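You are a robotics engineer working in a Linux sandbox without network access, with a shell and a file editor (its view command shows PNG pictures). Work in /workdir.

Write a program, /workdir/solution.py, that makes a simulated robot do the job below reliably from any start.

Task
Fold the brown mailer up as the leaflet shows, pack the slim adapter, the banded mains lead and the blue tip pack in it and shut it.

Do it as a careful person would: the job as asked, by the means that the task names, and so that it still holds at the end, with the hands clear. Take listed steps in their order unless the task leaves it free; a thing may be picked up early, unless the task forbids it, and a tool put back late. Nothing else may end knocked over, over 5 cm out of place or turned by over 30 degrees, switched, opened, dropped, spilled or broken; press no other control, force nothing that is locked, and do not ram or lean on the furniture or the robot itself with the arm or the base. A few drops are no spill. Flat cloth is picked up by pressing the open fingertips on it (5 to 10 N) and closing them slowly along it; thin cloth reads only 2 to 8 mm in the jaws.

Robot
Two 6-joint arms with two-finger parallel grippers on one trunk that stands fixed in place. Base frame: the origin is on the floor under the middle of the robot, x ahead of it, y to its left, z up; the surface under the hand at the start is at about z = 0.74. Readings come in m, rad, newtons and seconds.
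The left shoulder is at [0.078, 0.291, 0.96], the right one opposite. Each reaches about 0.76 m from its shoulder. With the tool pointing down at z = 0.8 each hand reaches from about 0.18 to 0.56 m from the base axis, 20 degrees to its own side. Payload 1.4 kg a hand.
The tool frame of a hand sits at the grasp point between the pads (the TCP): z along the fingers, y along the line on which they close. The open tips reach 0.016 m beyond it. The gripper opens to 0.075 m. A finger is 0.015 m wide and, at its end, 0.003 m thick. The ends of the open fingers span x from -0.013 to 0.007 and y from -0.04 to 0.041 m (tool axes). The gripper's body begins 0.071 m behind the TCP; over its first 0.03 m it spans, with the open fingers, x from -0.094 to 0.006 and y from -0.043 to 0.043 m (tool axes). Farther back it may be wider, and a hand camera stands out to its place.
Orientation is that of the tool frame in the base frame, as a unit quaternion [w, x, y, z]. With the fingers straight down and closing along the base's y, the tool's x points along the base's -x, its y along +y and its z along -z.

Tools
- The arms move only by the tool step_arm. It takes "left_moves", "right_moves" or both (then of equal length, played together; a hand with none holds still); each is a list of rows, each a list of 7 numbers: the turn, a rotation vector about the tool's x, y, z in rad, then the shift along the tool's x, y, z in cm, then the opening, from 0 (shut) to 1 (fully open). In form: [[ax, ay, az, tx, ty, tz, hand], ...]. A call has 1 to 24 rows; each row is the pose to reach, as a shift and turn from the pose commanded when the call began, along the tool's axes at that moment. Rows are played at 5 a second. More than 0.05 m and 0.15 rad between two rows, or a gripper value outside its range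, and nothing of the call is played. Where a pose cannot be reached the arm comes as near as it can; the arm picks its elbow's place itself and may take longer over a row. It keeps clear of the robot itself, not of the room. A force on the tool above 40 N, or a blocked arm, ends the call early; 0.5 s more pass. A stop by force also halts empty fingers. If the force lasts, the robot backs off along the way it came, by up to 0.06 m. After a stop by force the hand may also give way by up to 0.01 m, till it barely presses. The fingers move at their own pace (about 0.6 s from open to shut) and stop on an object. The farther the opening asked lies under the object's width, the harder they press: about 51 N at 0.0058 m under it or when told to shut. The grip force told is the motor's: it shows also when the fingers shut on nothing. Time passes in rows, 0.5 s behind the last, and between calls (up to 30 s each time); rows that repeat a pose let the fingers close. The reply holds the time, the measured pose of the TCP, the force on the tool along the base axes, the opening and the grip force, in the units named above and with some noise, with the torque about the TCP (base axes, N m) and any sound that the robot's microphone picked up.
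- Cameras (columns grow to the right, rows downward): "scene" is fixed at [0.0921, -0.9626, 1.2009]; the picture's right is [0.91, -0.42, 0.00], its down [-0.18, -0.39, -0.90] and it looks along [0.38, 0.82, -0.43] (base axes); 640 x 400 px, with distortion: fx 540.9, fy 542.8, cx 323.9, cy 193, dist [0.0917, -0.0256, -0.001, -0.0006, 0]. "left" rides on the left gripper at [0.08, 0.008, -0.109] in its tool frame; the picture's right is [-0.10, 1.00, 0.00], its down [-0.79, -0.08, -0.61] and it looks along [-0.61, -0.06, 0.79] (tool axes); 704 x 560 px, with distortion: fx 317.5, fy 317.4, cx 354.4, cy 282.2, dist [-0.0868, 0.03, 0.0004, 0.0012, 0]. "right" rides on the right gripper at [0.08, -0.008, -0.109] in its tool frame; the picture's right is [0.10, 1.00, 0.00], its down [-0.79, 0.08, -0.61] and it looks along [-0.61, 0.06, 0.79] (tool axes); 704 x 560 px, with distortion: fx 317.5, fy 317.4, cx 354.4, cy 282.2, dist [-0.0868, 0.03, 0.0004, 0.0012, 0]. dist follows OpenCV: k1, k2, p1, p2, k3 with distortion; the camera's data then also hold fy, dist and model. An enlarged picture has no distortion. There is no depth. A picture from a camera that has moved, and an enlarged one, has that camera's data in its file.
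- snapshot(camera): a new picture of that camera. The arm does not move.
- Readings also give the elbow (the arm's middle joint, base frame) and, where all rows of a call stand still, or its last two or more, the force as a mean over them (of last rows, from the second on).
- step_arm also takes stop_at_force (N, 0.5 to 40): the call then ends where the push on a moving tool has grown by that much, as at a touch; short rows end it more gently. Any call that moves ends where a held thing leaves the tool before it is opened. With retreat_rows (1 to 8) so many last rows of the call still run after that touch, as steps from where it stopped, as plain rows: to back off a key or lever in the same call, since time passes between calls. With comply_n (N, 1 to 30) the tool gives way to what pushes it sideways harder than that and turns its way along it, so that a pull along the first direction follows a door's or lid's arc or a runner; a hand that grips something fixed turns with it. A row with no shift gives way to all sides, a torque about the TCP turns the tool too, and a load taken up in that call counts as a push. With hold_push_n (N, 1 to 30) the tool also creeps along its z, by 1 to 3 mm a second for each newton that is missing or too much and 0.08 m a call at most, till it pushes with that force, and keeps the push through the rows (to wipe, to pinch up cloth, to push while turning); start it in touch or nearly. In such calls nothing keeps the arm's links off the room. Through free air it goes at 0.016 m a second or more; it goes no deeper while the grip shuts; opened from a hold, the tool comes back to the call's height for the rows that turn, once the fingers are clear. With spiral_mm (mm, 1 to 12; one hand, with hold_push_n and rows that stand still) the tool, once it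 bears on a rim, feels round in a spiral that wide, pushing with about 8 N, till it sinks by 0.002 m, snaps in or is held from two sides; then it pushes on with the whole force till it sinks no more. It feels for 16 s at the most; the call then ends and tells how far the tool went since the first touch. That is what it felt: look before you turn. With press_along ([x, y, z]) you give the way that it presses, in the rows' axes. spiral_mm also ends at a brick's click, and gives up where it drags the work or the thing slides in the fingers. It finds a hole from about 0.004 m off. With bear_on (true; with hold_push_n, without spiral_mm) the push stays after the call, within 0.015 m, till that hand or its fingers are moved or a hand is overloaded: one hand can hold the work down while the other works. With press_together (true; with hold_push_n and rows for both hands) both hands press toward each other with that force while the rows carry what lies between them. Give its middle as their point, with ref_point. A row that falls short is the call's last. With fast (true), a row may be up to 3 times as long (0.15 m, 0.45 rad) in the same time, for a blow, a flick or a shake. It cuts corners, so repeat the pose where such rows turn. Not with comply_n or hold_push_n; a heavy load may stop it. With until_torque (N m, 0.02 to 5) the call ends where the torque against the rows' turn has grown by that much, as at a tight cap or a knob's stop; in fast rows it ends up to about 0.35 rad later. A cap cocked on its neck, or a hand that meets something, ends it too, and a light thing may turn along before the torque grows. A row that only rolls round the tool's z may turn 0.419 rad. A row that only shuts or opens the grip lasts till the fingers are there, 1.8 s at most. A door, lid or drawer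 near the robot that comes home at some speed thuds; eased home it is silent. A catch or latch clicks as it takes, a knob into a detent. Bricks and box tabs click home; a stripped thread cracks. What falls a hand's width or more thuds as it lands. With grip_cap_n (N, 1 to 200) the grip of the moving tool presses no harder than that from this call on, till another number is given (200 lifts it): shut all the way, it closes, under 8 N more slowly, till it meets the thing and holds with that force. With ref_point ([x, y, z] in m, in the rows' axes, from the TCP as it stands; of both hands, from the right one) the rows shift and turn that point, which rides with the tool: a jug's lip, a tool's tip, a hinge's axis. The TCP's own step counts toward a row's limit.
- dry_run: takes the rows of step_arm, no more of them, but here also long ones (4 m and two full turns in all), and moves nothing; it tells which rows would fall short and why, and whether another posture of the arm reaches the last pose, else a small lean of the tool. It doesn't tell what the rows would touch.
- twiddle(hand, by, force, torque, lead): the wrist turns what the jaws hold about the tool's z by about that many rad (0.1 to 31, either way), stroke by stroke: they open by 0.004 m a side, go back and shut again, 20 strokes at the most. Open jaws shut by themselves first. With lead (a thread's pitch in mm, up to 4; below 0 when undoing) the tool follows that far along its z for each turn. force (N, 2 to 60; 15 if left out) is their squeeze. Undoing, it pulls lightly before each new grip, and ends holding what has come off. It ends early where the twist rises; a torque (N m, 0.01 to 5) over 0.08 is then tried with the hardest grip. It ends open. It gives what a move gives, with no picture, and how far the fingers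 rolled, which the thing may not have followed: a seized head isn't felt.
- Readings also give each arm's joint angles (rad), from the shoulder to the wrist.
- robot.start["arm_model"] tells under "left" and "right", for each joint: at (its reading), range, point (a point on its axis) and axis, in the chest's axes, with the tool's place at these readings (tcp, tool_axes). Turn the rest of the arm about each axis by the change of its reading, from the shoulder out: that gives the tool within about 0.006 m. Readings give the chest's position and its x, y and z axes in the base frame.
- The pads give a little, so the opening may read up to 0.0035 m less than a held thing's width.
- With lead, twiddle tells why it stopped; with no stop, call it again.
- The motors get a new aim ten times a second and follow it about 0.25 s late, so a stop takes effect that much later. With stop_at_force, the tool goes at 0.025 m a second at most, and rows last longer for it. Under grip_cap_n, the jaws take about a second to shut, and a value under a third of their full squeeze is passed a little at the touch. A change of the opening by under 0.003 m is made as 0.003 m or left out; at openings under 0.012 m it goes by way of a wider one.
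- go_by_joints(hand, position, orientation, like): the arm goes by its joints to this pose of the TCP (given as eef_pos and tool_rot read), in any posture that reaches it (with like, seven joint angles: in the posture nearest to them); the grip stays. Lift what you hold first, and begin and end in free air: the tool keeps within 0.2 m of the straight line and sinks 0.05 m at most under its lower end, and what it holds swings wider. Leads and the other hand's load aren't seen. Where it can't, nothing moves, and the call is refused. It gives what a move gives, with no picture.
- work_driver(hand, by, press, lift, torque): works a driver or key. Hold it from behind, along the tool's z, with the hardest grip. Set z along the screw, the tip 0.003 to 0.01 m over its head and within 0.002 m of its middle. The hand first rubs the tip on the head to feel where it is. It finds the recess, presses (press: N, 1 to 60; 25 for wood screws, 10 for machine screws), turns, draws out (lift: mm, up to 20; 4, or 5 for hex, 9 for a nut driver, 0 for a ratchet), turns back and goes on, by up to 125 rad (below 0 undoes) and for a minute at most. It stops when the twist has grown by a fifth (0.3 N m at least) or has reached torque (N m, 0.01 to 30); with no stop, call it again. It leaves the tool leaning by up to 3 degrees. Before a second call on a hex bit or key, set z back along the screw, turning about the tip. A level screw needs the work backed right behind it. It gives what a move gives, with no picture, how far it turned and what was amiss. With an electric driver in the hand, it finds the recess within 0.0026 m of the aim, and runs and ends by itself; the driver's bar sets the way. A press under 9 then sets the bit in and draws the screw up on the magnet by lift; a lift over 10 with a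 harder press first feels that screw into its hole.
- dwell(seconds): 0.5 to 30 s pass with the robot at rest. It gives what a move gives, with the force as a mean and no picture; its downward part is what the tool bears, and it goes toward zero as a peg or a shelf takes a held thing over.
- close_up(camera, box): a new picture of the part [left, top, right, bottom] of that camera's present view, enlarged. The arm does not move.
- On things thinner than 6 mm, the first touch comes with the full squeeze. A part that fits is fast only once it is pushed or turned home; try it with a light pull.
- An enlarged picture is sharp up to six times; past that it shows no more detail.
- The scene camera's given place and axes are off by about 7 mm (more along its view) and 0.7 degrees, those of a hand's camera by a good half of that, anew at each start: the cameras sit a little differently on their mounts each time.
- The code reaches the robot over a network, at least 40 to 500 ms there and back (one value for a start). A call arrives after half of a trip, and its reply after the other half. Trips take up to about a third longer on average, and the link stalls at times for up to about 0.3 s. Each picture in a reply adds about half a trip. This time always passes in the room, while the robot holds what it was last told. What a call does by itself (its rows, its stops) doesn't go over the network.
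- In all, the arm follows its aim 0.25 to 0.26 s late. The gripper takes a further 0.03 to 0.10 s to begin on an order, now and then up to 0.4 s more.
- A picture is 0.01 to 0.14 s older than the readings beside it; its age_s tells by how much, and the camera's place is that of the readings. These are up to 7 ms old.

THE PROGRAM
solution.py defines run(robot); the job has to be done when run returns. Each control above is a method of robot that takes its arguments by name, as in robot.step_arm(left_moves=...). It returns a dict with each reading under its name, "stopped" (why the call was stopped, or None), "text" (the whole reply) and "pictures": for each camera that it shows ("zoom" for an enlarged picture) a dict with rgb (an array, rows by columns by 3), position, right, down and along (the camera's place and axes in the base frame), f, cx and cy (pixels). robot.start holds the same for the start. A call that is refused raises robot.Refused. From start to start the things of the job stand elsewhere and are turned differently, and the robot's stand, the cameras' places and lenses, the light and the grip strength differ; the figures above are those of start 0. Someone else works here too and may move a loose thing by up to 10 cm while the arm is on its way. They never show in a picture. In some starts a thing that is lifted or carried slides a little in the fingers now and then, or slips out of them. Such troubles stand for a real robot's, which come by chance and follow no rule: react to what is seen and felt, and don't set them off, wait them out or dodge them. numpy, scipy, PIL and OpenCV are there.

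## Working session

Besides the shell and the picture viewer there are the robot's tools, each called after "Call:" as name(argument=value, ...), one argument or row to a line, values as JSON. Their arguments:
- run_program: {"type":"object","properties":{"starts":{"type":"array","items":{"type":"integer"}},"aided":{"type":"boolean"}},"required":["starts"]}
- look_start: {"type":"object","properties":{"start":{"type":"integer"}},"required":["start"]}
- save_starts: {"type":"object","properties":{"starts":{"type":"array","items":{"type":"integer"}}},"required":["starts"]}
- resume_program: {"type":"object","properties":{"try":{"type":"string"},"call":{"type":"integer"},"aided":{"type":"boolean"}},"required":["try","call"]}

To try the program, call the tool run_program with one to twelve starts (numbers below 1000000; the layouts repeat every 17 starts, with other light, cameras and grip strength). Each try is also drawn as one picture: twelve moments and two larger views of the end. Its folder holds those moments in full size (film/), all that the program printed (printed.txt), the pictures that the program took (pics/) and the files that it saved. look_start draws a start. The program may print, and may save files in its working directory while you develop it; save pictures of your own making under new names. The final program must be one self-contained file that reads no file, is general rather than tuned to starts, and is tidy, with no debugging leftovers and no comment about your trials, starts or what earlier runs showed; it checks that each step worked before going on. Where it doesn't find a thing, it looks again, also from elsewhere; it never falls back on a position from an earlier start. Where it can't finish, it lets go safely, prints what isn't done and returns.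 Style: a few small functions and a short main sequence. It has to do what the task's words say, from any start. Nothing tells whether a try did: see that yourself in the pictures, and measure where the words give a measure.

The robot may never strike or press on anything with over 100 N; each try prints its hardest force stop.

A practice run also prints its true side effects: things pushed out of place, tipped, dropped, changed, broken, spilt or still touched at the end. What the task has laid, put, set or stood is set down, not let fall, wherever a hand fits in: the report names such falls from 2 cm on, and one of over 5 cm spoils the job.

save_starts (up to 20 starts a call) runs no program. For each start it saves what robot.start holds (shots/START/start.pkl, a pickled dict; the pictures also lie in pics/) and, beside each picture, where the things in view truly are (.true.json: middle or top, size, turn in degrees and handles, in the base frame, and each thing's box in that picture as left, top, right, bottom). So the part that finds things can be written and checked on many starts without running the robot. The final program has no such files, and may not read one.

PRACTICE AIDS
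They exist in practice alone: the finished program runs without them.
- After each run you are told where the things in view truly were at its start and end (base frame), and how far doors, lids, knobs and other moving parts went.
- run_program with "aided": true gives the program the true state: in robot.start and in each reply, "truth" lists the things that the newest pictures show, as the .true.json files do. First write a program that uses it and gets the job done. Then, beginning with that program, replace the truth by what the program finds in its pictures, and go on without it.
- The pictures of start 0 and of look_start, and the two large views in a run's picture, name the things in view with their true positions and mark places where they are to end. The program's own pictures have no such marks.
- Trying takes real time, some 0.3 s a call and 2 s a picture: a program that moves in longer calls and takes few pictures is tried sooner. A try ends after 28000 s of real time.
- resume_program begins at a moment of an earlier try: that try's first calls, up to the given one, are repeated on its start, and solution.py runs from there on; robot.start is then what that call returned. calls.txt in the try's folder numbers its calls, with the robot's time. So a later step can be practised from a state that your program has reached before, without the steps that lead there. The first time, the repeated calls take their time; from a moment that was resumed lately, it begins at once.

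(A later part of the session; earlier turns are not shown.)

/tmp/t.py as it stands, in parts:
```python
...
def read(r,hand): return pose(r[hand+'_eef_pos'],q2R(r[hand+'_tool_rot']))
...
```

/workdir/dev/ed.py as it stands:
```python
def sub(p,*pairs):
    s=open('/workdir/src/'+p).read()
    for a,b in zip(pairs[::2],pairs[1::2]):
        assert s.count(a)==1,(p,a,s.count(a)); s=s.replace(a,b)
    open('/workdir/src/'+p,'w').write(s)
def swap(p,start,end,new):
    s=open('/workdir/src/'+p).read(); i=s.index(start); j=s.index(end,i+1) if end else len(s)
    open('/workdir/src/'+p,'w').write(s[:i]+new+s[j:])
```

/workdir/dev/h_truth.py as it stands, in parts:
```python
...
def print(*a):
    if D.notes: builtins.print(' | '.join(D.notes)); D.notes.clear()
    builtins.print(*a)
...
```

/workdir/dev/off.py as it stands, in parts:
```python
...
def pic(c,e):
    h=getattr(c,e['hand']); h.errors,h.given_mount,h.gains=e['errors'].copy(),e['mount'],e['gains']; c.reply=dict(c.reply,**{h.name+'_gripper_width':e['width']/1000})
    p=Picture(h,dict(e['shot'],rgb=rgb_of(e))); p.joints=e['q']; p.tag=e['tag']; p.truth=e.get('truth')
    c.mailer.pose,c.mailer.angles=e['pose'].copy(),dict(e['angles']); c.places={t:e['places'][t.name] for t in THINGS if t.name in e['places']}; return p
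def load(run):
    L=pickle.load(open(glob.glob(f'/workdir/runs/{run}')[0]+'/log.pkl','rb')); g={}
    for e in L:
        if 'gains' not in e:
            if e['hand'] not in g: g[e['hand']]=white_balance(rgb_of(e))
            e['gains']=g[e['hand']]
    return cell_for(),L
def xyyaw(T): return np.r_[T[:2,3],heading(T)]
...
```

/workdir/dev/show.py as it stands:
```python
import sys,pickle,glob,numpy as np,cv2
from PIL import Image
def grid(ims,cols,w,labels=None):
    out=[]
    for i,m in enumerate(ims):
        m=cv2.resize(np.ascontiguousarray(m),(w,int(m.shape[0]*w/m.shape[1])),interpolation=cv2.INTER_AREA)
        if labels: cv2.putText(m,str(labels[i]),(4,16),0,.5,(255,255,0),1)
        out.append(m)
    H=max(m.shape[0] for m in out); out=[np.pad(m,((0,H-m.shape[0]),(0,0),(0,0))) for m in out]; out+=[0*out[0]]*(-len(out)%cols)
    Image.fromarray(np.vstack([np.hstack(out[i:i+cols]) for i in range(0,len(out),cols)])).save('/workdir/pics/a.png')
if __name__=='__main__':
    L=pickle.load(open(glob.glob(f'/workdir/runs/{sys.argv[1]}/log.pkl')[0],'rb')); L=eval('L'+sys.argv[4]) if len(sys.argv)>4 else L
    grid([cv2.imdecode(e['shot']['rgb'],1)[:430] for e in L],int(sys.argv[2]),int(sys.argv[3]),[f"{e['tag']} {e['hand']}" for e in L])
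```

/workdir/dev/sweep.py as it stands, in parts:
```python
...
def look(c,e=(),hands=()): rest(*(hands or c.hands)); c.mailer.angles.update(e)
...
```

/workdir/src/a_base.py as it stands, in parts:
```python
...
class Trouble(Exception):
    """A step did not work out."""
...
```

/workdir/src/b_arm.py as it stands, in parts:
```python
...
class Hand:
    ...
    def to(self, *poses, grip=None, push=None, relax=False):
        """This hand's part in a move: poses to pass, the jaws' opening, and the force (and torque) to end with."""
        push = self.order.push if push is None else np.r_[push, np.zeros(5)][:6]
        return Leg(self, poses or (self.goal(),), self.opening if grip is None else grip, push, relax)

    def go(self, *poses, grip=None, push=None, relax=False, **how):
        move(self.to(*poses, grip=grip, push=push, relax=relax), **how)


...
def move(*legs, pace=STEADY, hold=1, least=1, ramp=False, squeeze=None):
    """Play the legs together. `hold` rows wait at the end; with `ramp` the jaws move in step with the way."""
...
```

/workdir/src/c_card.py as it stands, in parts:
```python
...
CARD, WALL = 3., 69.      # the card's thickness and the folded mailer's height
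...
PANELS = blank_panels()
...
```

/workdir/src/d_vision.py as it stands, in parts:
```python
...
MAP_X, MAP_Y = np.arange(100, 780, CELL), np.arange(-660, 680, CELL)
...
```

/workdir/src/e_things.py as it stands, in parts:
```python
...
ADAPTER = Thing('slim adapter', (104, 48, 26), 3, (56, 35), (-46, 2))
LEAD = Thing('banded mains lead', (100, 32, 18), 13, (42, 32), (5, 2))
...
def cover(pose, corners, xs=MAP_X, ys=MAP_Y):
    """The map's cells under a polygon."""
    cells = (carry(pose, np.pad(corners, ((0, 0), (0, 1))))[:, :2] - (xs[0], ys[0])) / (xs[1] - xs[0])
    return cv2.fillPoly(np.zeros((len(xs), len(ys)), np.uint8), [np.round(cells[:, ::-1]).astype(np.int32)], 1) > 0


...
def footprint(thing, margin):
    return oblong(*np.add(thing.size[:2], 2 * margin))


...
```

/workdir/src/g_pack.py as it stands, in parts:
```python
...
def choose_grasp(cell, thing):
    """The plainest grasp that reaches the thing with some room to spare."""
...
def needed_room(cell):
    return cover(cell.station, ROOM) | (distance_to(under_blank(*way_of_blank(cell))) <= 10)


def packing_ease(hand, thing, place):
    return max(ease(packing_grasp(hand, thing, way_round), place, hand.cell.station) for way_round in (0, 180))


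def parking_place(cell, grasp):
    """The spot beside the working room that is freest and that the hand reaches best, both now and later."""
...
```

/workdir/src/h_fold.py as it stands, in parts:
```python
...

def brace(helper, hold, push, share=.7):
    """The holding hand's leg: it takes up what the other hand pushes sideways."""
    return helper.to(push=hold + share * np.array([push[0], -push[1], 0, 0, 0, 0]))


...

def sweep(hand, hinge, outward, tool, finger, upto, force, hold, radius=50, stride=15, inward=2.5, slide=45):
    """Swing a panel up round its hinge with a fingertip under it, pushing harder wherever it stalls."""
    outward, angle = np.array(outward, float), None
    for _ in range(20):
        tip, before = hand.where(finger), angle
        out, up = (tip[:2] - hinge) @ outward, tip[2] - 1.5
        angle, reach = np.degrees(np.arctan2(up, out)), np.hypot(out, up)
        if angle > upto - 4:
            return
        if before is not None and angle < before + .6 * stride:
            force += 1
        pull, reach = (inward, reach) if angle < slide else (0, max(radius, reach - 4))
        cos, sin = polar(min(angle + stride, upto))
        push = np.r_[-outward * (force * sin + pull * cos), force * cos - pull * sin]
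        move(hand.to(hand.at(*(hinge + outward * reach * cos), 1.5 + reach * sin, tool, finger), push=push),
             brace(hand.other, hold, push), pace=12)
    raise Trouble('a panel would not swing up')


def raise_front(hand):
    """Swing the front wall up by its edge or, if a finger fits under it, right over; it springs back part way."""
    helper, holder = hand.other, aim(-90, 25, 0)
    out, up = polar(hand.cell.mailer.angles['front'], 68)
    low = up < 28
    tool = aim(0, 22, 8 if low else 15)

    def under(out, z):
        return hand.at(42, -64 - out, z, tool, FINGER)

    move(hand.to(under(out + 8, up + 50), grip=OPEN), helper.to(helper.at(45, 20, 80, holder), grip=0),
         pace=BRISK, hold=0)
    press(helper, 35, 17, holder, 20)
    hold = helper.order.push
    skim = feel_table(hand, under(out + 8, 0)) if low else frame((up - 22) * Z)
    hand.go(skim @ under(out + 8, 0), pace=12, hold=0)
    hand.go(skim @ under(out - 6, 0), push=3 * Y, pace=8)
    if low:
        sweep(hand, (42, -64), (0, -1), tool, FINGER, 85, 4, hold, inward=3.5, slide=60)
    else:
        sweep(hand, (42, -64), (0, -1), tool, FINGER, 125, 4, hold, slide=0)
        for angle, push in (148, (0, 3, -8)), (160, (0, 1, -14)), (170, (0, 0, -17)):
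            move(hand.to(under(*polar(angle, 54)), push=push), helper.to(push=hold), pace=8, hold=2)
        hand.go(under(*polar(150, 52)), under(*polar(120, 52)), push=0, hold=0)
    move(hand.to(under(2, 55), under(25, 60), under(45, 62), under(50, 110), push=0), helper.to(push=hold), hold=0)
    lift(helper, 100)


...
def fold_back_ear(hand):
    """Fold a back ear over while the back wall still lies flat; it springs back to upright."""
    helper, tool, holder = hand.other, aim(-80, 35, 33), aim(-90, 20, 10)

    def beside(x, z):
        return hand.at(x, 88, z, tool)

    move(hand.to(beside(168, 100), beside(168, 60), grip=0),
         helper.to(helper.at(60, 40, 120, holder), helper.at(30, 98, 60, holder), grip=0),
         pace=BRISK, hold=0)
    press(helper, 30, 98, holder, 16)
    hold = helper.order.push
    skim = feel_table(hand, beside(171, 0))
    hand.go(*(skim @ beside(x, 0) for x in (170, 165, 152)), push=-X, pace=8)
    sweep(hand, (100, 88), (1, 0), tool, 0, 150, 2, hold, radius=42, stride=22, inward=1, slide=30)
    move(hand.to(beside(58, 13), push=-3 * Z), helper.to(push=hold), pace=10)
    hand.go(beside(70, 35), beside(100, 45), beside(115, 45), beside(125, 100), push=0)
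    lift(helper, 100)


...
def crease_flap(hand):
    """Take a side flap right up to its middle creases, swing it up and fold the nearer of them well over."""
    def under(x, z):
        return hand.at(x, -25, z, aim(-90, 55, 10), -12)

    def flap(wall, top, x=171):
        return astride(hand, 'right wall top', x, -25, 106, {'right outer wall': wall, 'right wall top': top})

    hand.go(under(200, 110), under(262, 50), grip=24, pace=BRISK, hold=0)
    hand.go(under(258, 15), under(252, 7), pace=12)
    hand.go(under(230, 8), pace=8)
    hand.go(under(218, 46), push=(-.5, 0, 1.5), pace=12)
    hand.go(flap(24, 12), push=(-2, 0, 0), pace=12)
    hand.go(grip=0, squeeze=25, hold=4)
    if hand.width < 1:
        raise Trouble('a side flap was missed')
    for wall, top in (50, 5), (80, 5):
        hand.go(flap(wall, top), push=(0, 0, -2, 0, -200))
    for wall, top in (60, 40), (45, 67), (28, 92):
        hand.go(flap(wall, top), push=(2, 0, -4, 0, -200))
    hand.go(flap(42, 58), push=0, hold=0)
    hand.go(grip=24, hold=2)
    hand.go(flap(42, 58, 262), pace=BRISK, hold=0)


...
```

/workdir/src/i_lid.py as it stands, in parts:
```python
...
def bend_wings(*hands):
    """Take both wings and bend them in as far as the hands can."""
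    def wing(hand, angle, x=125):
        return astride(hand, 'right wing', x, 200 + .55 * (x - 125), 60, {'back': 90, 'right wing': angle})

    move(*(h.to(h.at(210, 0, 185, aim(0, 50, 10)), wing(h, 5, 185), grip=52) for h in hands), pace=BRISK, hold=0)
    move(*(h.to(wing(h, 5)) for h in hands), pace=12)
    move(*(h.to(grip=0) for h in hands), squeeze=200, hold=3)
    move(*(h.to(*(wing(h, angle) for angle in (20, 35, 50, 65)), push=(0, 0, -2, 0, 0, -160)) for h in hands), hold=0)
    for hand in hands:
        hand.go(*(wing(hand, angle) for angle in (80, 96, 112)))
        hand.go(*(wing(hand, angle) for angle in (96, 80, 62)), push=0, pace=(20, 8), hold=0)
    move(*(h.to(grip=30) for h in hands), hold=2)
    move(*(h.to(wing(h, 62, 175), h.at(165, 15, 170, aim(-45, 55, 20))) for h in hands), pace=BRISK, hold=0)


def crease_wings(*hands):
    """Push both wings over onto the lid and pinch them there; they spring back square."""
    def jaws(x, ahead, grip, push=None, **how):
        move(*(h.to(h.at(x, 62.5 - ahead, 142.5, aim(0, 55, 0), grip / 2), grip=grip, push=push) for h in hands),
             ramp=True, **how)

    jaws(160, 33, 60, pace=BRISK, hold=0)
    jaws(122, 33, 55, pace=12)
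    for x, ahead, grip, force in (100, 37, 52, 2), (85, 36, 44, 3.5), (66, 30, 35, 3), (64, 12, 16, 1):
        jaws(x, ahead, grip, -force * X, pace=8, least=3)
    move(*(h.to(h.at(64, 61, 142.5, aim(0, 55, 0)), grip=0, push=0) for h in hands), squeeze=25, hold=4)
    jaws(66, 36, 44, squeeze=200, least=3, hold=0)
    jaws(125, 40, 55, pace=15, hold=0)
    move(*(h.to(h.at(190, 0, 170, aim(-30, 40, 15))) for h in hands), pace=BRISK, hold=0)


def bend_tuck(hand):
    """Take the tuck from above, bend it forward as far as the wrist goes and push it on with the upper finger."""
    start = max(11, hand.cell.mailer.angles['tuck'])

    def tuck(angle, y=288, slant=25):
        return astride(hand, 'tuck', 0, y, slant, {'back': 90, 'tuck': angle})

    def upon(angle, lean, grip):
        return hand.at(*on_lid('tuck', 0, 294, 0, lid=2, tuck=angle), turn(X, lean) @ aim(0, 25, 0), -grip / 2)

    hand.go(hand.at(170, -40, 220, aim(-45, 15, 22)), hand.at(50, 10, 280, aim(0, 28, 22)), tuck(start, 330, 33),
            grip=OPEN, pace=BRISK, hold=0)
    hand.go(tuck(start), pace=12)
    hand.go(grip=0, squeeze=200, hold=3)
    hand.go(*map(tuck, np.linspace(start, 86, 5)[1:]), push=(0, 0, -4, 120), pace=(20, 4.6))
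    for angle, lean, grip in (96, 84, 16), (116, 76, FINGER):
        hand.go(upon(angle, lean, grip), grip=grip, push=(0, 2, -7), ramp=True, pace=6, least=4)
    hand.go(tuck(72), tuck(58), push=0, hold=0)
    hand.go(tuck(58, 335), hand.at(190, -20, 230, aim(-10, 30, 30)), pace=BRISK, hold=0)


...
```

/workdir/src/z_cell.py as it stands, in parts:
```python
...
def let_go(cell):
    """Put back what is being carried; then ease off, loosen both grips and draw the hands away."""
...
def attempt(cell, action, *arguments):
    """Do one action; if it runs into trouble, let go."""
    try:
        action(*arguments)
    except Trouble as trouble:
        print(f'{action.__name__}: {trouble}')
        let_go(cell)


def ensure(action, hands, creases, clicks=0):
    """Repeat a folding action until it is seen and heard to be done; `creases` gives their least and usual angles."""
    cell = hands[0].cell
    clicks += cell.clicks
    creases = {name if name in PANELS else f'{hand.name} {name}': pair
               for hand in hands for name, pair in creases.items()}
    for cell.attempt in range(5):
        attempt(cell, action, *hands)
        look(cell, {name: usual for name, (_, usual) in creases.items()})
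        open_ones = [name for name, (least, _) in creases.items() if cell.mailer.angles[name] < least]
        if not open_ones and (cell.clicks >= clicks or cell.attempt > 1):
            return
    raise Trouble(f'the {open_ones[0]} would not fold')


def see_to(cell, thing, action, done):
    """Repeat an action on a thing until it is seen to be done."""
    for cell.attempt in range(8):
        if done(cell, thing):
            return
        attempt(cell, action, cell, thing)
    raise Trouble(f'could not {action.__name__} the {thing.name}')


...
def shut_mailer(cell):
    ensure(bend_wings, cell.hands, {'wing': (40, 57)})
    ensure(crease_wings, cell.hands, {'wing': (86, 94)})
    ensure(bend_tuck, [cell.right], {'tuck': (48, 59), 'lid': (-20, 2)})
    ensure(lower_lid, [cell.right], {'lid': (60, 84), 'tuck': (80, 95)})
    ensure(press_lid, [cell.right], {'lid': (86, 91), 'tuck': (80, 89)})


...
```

View /workdir/pics/a.png

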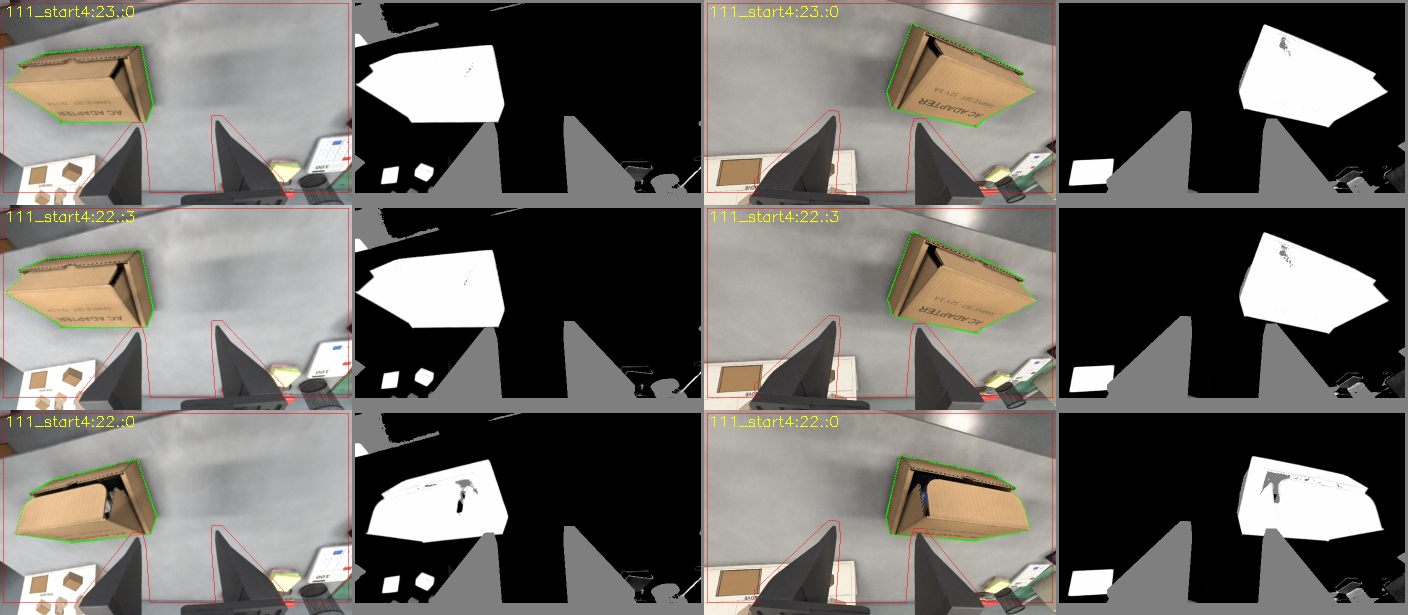

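```bash
cd /workdir; python3 - <<'E'
exec(open('dev/ed.py').read())
sub('z_cell.py','''    """Do one action; if it runs into trouble, let go."""
    try:
        action(*arguments)
    except Trouble as trouble:
        print(f'{action.__name__}: {trouble}')
        let_go(cell)
''','''    """Do one action; if it runs into trouble, let go. Whether it ran through."""
    try:
        action(*arguments)
    except Trouble as trouble:
        print(f'{action.__name__}: {trouble}')
        let_go(cell)
        return False
    return True
''')
swap('z_cell.py','def ensure(','def see_to(','''def ensure(action, hands, creases, clicks=0):
    """Repeat a folding action until it is seen and heard to be done.

    `creases` gives their least and usual angles; an action without any goes by what it feels.
    """
    cell = hands[0].cell
    clicks += cell.clicks
    creases = {name if name in PANELS else f'{hand.name} {name}': pair
               for hand in hands for name, pair in creases.items()}
    for cell.attempt in range(5):
        felt = attempt(cell, action, *hands)
        look(cell, {name: usual for name, (_, usual) in creases.items()})
        seen = all(cell.mailer.angles[name] >= least for name, (least, _) in creases.items())
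        if (seen if creases else felt) and (cell.clicks >= clicks or cell.attempt > 1):
            return
    raise Trouble(f'the step "{action.__name__.replace("_", " ")}" would not work')


''')
sub('z_cell.py',"{'wing': (86, 94)}","{}","{'lid': (60, 84), 'tuck': (80, 95)}","{'lid': (60, 88), 'tuck': (80, 98)}","{'lid': (86, 91), 'tuck': (80, 89)}","{'lid': (86, 91), 'tuck': (80, 98)}")
sub('h_fold.py','''def brace(''','''def feel_card(hands, layers=1):
    if not all(CARD * layers - 2 < hand.width < CARD * layers + 4 for hand in hands):
        raise Trouble('the jaws do not hold the card')


def brace(''','''    if hand.width < 1:
        raise Trouble('a side flap was missed')
''','''    feel_card([hand])
''','max(radius, reach - 4))','max(radius, reach - stride / 3))','radius=42, stride=22, inward=1, slide=30)','radius=42, stride=22)',
'def sweep(hand, hinge, outward, tool, finger, upto, force, hold, radius=50, stride=15, inward=2.5, slide=45):\n    """Swing a panel up round its hinge with a fingertip under it, pushing harder wherever it stalls."""',
'def sweep(hand, hinge, outward, tool, finger, upto, force, hold, radius=50, stride=15, wedge=0):\n    """Swing a panel up round its hinge with a fingertip under it, pushing harder wherever it stalls.\n\n    Below the angle `wedge` the fingertip has no room to slide toward the hinge and only presses that way.\n    """',
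'(inward, reach) if angle < slide else','(3.5, reach) if angle < wedge else','hold, inward=3.5, slide=60)','hold, wedge=60)','hold, slide=0)','hold)')
sub('i_lid.py','''squeeze=25, hold=4)
    jaws(66''','''squeeze=25, hold=4)
    feel_card(hands, 2)
    hands[0].cell.mailer.angles.update({f'{hand.name} wing': 94 for hand in hands})
    jaws(66''','''    move(*(h.to(grip=0) for h in hands), squeeze=200, hold=3)
''','''    move(*(h.to(grip=0) for h in hands), hold=3)
    feel_card(hands)
''','''    hand.go(grip=0, squeeze=200, hold=3)
''','''    hand.go(grip=0, hold=3)
    feel_card([hand])
''')
E
cd dev; cat > t49.py <<'E'
exec(open('off.py').read())
S=pickle.load(open('../runs/114_start19/states.pkl','rb')); c,L=load('114_start19'); s=S[1]
c.taken=np.unpackbits(s['taken'])[:len(MAP_X)*len(MAP_Y)].reshape(len(MAP_X),-1)>0; c.station=s['station']
for call in 45,60,75,90:
    e=next(e for e in L if e['call']>=call); p=pic(c,e); pl=c.places[LEAD]
    print(call,xyyaw(pl).round(),(cover(pl,footprint(LEAD,0))&needed_room(c)).sum(),round(packing_ease(c.left,LEAD,pl),3),xyyaw(c.places[ADAPTER]).round())
print(xyyaw(parking_place(c,choose_grasp(c,LEAD))))
E
python3 t49.py
```

```text
45 [516. 377.  86.] 1 0.139 [275. 422.  90.]
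60 [516. 374.  87.] 2 0.152 [275. 422.  90.]
75 [515. 375.  87.] 2 0.154 [275. 422.  90.]
90 [517. 376.  87.] 0 0.145 [275. 422.  90.]
[518. 374.  90.]
```

```bash
cd /workdir; ls; wc -l src/*; cat src/a_base.py src/b_arm.py
```

```text
dev
pics
runs
shots
solution.py
src
start0
   82 src/a_base.py
  261 src/b_arm.py
   60 src/c_card.py
  252 src/d_vision.py
  131 src/e_things.py
   80 src/e_track.py
  119 src/f_setup.py
  189 src/g_pack.py
  288 src/h_fold.py
  106 src/i_lid.py
  126 src/z_cell.py
 1694 total
"""Fold a roll-end mailer from its flat blank, pack three things in it and shut it.

Lengths are in mm and forces in N; angles are in degrees, but joint angles in rad.
The mailer's frame lies on the table under the middle of its floor: x to the right, y toward
the lid, z up. Every step is written for the right hand; the left one plays its mirror image.
"""
from collections import namedtuple
from contextlib import suppress
from itertools import product

import cv2
import numpy as np
from numpy.linalg import inv, norm
from scipy import ndimage
from scipy.optimize import least_squares
from scipy.spatial.transform import Rotation

TABLE = 740.
X, Y, Z = np.eye(3)


class Trouble(Exception):
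    """A step did not work out."""


# ---------------------------------------------------------------- frames

def spin(vector):
    """The rotation matrix of a rotation vector in rad."""
    return cv2.Rodrigues(np.asarray(vector, float))[0]


def turn(axis, degrees):
    return spin(np.radians(degrees) * np.asarray(axis, float))


def unspin(rotation):
    return Rotation.from_matrix(rotation).as_rotvec()


def frame(place=(0, 0, 0), rotation=np.eye(3)):
    pose = np.eye(4)
    pose[:3, :3], pose[:3, 3] = rotation, place
    return pose


def nudge(six):
    """The frame of a shift and a rotation vector."""
    return frame(six[:3], spin(six[3:6]))


def on_table(x, y, yaw):
    return frame((x, y, TABLE), turn(Z, yaw))


def heading(pose):
    return np.degrees(np.arctan2(pose[1, 0], pose[0, 0]))


def carry(pose, points):
    return np.asarray(points, float) @ pose[:3, :3].T + pose[:3, 3]


def between(a, b, share):
    rotation = a[:3, :3] @ spin(share * unspin(a[:3, :3].T @ b[:3, :3]))
    return frame(a[:3, 3] + share * (b[:3, 3] - a[:3, 3]), rotation)


def strides(a, b, shift, degrees):
    """How many steps of at most this size lead from one pose to the other."""
    step = inv(a) @ b
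    return int(np.ceil(max(norm(step[:3, 3]) / shift, np.degrees(norm(unspin(step[:3, :3]))) / degrees)))


def polar(degrees, radius=1.):
    return radius * np.array([np.cos(np.radians(degrees)), np.sin(np.radians(degrees))])


def aim(camera, inward=0, back=0):
    """A tool that points down with its camera at this azimuth, then leans in and away from the robot."""
    return spin(np.radians([back, inward, 0])) @ turn(Z, camera) @ np.diag([1., -1, -1])


# ---------------------------------------------------------------- arms

LOW = np.array([-2.58, -1.535, .035, -1.535, .035, -2.059])
HIGH = np.array([3.01, 2.059, 3.054, 1.535, 3.106, 2.059])
STIFFNESS = np.array([80, 80, 80, 10, 10, 10]) * 1000.       # N mm per rad
FRICTION = np.array([.0073, .0078, .008, .02, .02, .015])    # rad by which an unloaded joint trails
LOAD_FRICTION = np.array([0, 2.3, 2.3, 6, 0, 0]) * 1e-6      # rad more per N mm
SAG = np.array([0, -.0025, -.0045, 0, 0, 0])
BACKLASH = np.array([.0022, 0, 0, 0, .0023, 0])              # rad by which a link trails its motor
FLEX = .11 / STIFFNESS                                       # rad per N mm that the readings don't show
MASSES = ((1, (0, 0, 132), 1.2), (2, (130, 0, 60), 1.), (3, (40, 0, -50), .4), (6, (-30, 0, -124), .9))
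TIP = frame((0, 0, 14))      # the fingertips, from the TCP; all poses below are theirs
WRIST = np.array([-44, 0, -180.3])
BULK = [(x, y * sign, z) for sign in (1, -1) for x, y, z in      # corners of the jaws and of the camera
        ((7, 68, -64), (7, 68, -100), (-94, 68, -64), (-94, 68, -100), (100, 14, -120), (100, 14, -148))]
PEDESTAL = np.array([166, 425, 862])     # its upper front corner
DOWN = np.diag([-1., 1, -1])
OPEN = 75.
FINGER = OPEN / 2
BRISK, STEADY = (35, 8), (20, 5.7)   # mm and degrees a row


def links(side, q):
    """The frames of the six joints and of the fingertips."""
    square = np.pi / 2
    steps = [((60, 300 * side, 960), -side * q[0] * Z), ((20, 0, 0), q[1] * Y), ((0, 0, 264), (q[2] - square) * Y),
             ((245, 0, 60), (q[3] - square) * Y), ((0, 0, -74), side * (q[4] - square) * X),
             ((0, 0, 0), side * q[5] * Z), (WRIST, np.pi * Y)]
    chain = [np.eye(4)]
    for place, vector in steps:
        chain.append(chain[-1] @ frame(place, spin(vector)))
    return chain[1:]


def joints_for(side, pose):
    """The joint angles of a fingertip pose, or None if it is too far away."""
    wrist = carry(pose, WRIST) - (60, 300 * side, 960)
    swing = np.arctan2(wrist[1], wrist[0])
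    wrist, tool = spin(-swing * Z) @ wrist, spin(-swing * Z) @ pose[:3, :3]
    roll, pitch = np.arcsin(np.clip(tool[1, 2], -1, 1)), np.arctan2(-tool[0, 2], -tool[2, 2])
    out, up = wrist[0] - 20 + 74 * np.sin(pitch), wrist[2] + 74 * np.cos(pitch)
    upper, fore = 264, np.hypot(245, 60)
    cosine = (out ** 2 + up ** 2 - upper ** 2 - fore ** 2) / (2 * upper * fore)
    if abs(cosine) > 1:
        return None
    bend = np.arccos(cosine)
    shoulder = np.arctan2(out, up) - np.arctan2(fore * np.sin(bend), upper + fore * cosine)
    elbow = bend + np.arctan2(60, 245)
    rest = (spin(pitch * Y) @ spin(roll * X)).T @ tool @ DOWN
    return np.array([-side * swing, shoulder, elbow, pitch + np.pi - shoulder - elbow,
                     np.pi / 2 + side * roll, side * np.arctan2(rest[1, 0], rest[0, 0])])


def jacobian(side, q):
    chain = links(side, q)
    axes = (-side * Z, Y, Y, Y, side * X, side * Z)
    axes = [link[:3, :3] @ axis for link, axis in zip(chain, axes)]
    return np.array([[*np.cross(axis, chain[6][:3, 3] - link[:3, 3]), *axis] for axis, link in zip(axes, chain)]).T


def gravity_load(side, q):
    chain, load = links(side, q), np.zeros(6)
    for link, middle, mass in MASSES:
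        for j in range(1, min(link, 3) + 1):
            load[j] += np.cross(carry(chain[link], middle) - chain[j][:3, 3], 9.81 * mass * Z) @ chain[j][:3, 1]
    return load


def pedestal_gap(pose):
    return (np.abs(carry(pose, BULK)) - PEDESTAL).max(1).min()


Leg = namedtuple('Leg', 'hand poses grip push relax')
Order = namedtuple('Order', 'told goal travel push')


class Hand:
    """One arm: where it truly is, where it is meant to be, and what it is told so that it gets there."""

    def __init__(self, cell, name):
        self.cell, self.name = cell, name
        self.side = 1 if name == 'left' else -1
        self.errors = np.zeros(18)       # of the shoulder's place, the joints' zeros and the camera's mount
        shot = cell.reply['pictures'][name]
        axes = Rotation.from_matrix(np.array([shot['right'], shot['down'], shot['along']]).T).as_matrix()
        self.given_mount = inv(self.reading()) @ frame(1000 * np.array(shot['position']), axes)
        self.gains = white_balance(shot['rgb'])
        self.opening = OPEN
        self.order, self.adrift = None, True
        self.take_stock()

    @property
    def other(self):
        return self.cell.right if self is self.cell.left else self.cell.left

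    @property
    def width(self):
        return 1000 * self.cell.reply[self.name + '_gripper_width']

    def reading(self):
        w, x, y, z = self.cell.reply[self.name + '_tool_rot']
        place = 1000 * np.array(self.cell.reply[self.name + '_eef_pos'])
        return frame(place, Rotation.from_quat([x, y, z, w]).as_matrix()) @ TIP

    def joints(self):
        """The links' angles, but for the errors of their zeros."""
        q = joints_for(self.side, self.reading())
        return q - FLEX * gravity_load(self.side, q) - BACKLASH * self.order.travel

    def take_stock(self):
        """Go on from where the arm stands; what it was last told is then known only roughly."""
        self.order, self.adrift = Order(self.reading(), None, np.zeros(6), np.zeros(6)), True
        self.order = self.order._replace(goal=self.joints())

    def anchor(self):
        """In free air: give the present order as an absolute pose, so that relative rows start from a known one."""
        if self.adrift:
            tcp = self.order.told @ inv(TIP)
            self.cell.call('go_by_joints', hand=self.name, position=(tcp[:3, 3] / 1000).tolist(),
                           orientation=np.roll(Rotation.from_matrix(tcp[:3, :3]).as_quat(), 1).tolist(),
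                           like=self.cell.reply[self.name + '_joint angles'])
            self.adrift = False

    def stand(self, errors):
        shoulder = frame((60, 300 * self.side, 960))
        return shoulder @ nudge(errors) @ inv(shoulder)

    def pose(self, q=None, errors=None):
        """The true fingertip pose at these joint angles."""
        q, errors = self.joints() if q is None else q, self.errors if errors is None else errors
        return self.stand(errors) @ links(self.side, q + errors[6:12])[6]

    def mount(self, errors=None):
        """The camera's true pose in the fingertips' frame."""
        return self.given_mount @ nudge((self.errors if errors is None else errors)[12:])

    def goal(self):
        return self.pose(self.order.goal)

    def miss(self):
        return norm((self.pose() - self.goal())[:3, 3])

    def slack(self, pose):
        """How far the joints stay from their limits at this pose, and the hand from the robot's pedestal."""
        q = joints_for(self.side, inv(self.stand(self.errors)) @ pose)
        if q is None:
            return -np.inf
        q = q - self.errors[6:12]
        return min((q - LOW).min(), (HIGH - q).min(), q[2] - .3, pedestal_gap(links(self.side, q)[6]) / 150)

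    def solve(self, pose):
        """The joint angles for a true pose; at a joint's limit the tool's lean gives way."""
        pose, zero = inv(self.stand(self.errors)) @ pose, self.errors[6:12]
        q = joints_for(self.side, pose)
        if q is None:
            raise Trouble(f'a place is out of the {self.name} hand\'s reach')
        low, high, weight = LOW + zero + .06, HIGH + zero - .06, np.array([1, 1, 1, 30, 30, 30])
        for _ in range(6 if (q < low).any() or (q > high).any() else 0):
            q = np.clip(q, low, high)
            free, now = (q > low) & (q < high), links(self.side, q)[6]
            miss = np.r_[(pose - now)[:3, 3], unspin(pose[:3, :3] @ now[:3, :3].T)]
            rates = jacobian(self.side, q)[:, free]
            q[free] += np.linalg.lstsq(rates * weight[:, None], weight * miss, rcond=None)[0]
        return q - zero

    def lead(self, q, travel, push):
        """The order that makes the soft joints come to rest at q, pushing with this force and torque.

        Where that order would lie in the pedestal, the hand pushes less and leans away from it.
        """
        flip, axes = np.array([-self.side, 1, 1]), self.cell.mailer.pose[:3, :3]
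        full = jacobian(self.side, q).T @ np.r_[axes @ (flip * push[:3]), axes @ (-self.side * flip * push[3:])]
        weight = gravity_load(self.side, q)
        for give in np.linspace(0, 1, 41):
            torque = (1 - give) * full
            trail = FRICTION + BACKLASH + LOAD_FRICTION * np.abs(weight + torque)
            told = q + SAG + FLEX * weight + trail * travel + torque / STIFFNESS
            told = links(self.side, np.clip(told, LOW, HIGH))[6]
            told[:3, :3] = turn(Y, 12 * give) @ told[:3, :3]
            if pedestal_gap(told) > 1 + 3 * self.cell.attempt:
                break
        return Order(told, q, travel, push)

    def at(self, x, y, z, tool, finger=0, within=None):
        """The pose that puts the point `finger` along the jaws at this place of the mailer's (mirrored) frame."""
        flip, swap = np.diag([-self.side, 1, 1]), np.diag([1, -self.side, 1])
        local = frame(flip @ (np.array([x, y, z]) - finger * tool[:, 1]), flip @ tool @ swap)
        return (self.cell.mailer.pose if within is None else within) @ local

    def where(self, finger=0):
        return carry(inv(self.cell.mailer.pose) @ self.pose(), (0, -self.side * finger, 0)) * (-self.side, 1, 1)

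    def to(self, *poses, grip=None, push=None, relax=False):
        """This hand's part in a move: poses to pass, the jaws' opening, and the force (and torque) to end with."""
        push = self.order.push if push is None else np.r_[push, np.zeros(5)][:6]
        return Leg(self, poses or (self.goal(),), self.opening if grip is None else grip, push, relax)

    def go(self, *poses, grip=None, push=None, relax=False, **how):
        move(self.to(*poses, grip=grip, push=push, relax=relax), **how)


def stations(legs, pace, least):
    """The hands' poses row by row, in step with each other."""
    rows, last = [], [leg.hand.goal() for leg in legs]
    for i in range(max(len(leg.poses) for leg in legs)):
        ahead = [leg.poses[min(i, len(leg.poses) - 1)] for leg in legs]
        count = max(least, *(strides(a, b, *pace) for a, b in zip(last, ahead)))
        rows += [[between(a, b, (k + 1) / count) for a, b in zip(last, ahead)] for k in range(count)]
        last = ahead
    return rows


def orders(legs, rows):
    """What the hands are told row by row, with more rows where an order would jump."""
    told, last = [], [leg.hand.order for leg in legs]
    for i, poses in enumerate(rows):
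        share, ahead = (i + 1) / len(rows), []
        for leg, pose, before in zip(legs, poses, last):
            hand, q = leg.hand, leg.hand.solve(pose)
            travel = np.clip(before.travel + (q - before.goal) / .003, -1, 1)
            ahead.append(hand.lead(q, hand.order.travel * (1 - share) if leg.relax else travel,
                                   hand.order.push + share * (leg.push - hand.order.push)))
        count = max(1, *(strides(a.told, b.told, 46, 8.3) for a, b in zip(last, ahead)))
        told += [[b._replace(told=between(a.told, b.told, (k + 1) / count)) for a, b in zip(last, ahead)]
                 for k in range(count)]
        last = ahead
    return told


def row_of(hand, told, opening):
    step = TIP @ inv(hand.order.told) @ told @ inv(TIP)
    return [*unspin(step[:3, :3]).tolist(), *(step[:3, 3] / 10).tolist(), float(opening / OPEN)]


def move(*legs, pace=STEADY, hold=1, least=1, ramp=False, squeeze=None):
    """Play the legs together. `hold` rows wait at the end; with `ramp` the jaws move in step with the way."""
    cell = legs[0].hand.cell
    pace = (pace, STEADY[1]) if np.isscalar(pace) else pace
    told = orders(legs, stations(legs, pace, least))
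    shares = [(i + 1) / len(told) if ramp else 1 for i in range(len(told))] + [1] * hold
    openings = [[leg.hand.opening + share * (leg.grip - leg.hand.opening) for leg in legs] for share in shares]
    told += told[-1:] * hold
    for first in range(0, len(told), 24):
        part = list(zip(told, openings))[first:first + 24]
        rows = {leg.hand.name + '_moves': [row_of(leg.hand, row[i].told, jaws[i]) for row, jaws in part]
                for i, leg in enumerate(legs)}
        reply = cell.call('step_arm', **rows, **({'grip_cap_n': squeeze} if squeeze else {}))
        for leg, order, opening in zip(legs, *part[-1]):
            leg.hand.order, leg.hand.opening = order, opening
        if reply['stopped']:
            idle = [hand.to() for hand in cell.hands if hand.order.push.any() and hand.name + '_moves' not in rows]
            for hand in cell.hands:
                hand.take_stock()
            if 'held thing' not in reply['stopped']:
                raise Trouble(reply['stopped'])
            return move(*(leg._replace(poses=leg.poses[-1:]) for leg in legs), *idle, pace=pace, hold=hold)
        if 'hand out of reach' in reply['text']:
            for leg in legs:
                leg.hand.take_stock()
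            raise Trouble('an arm fell short')
```

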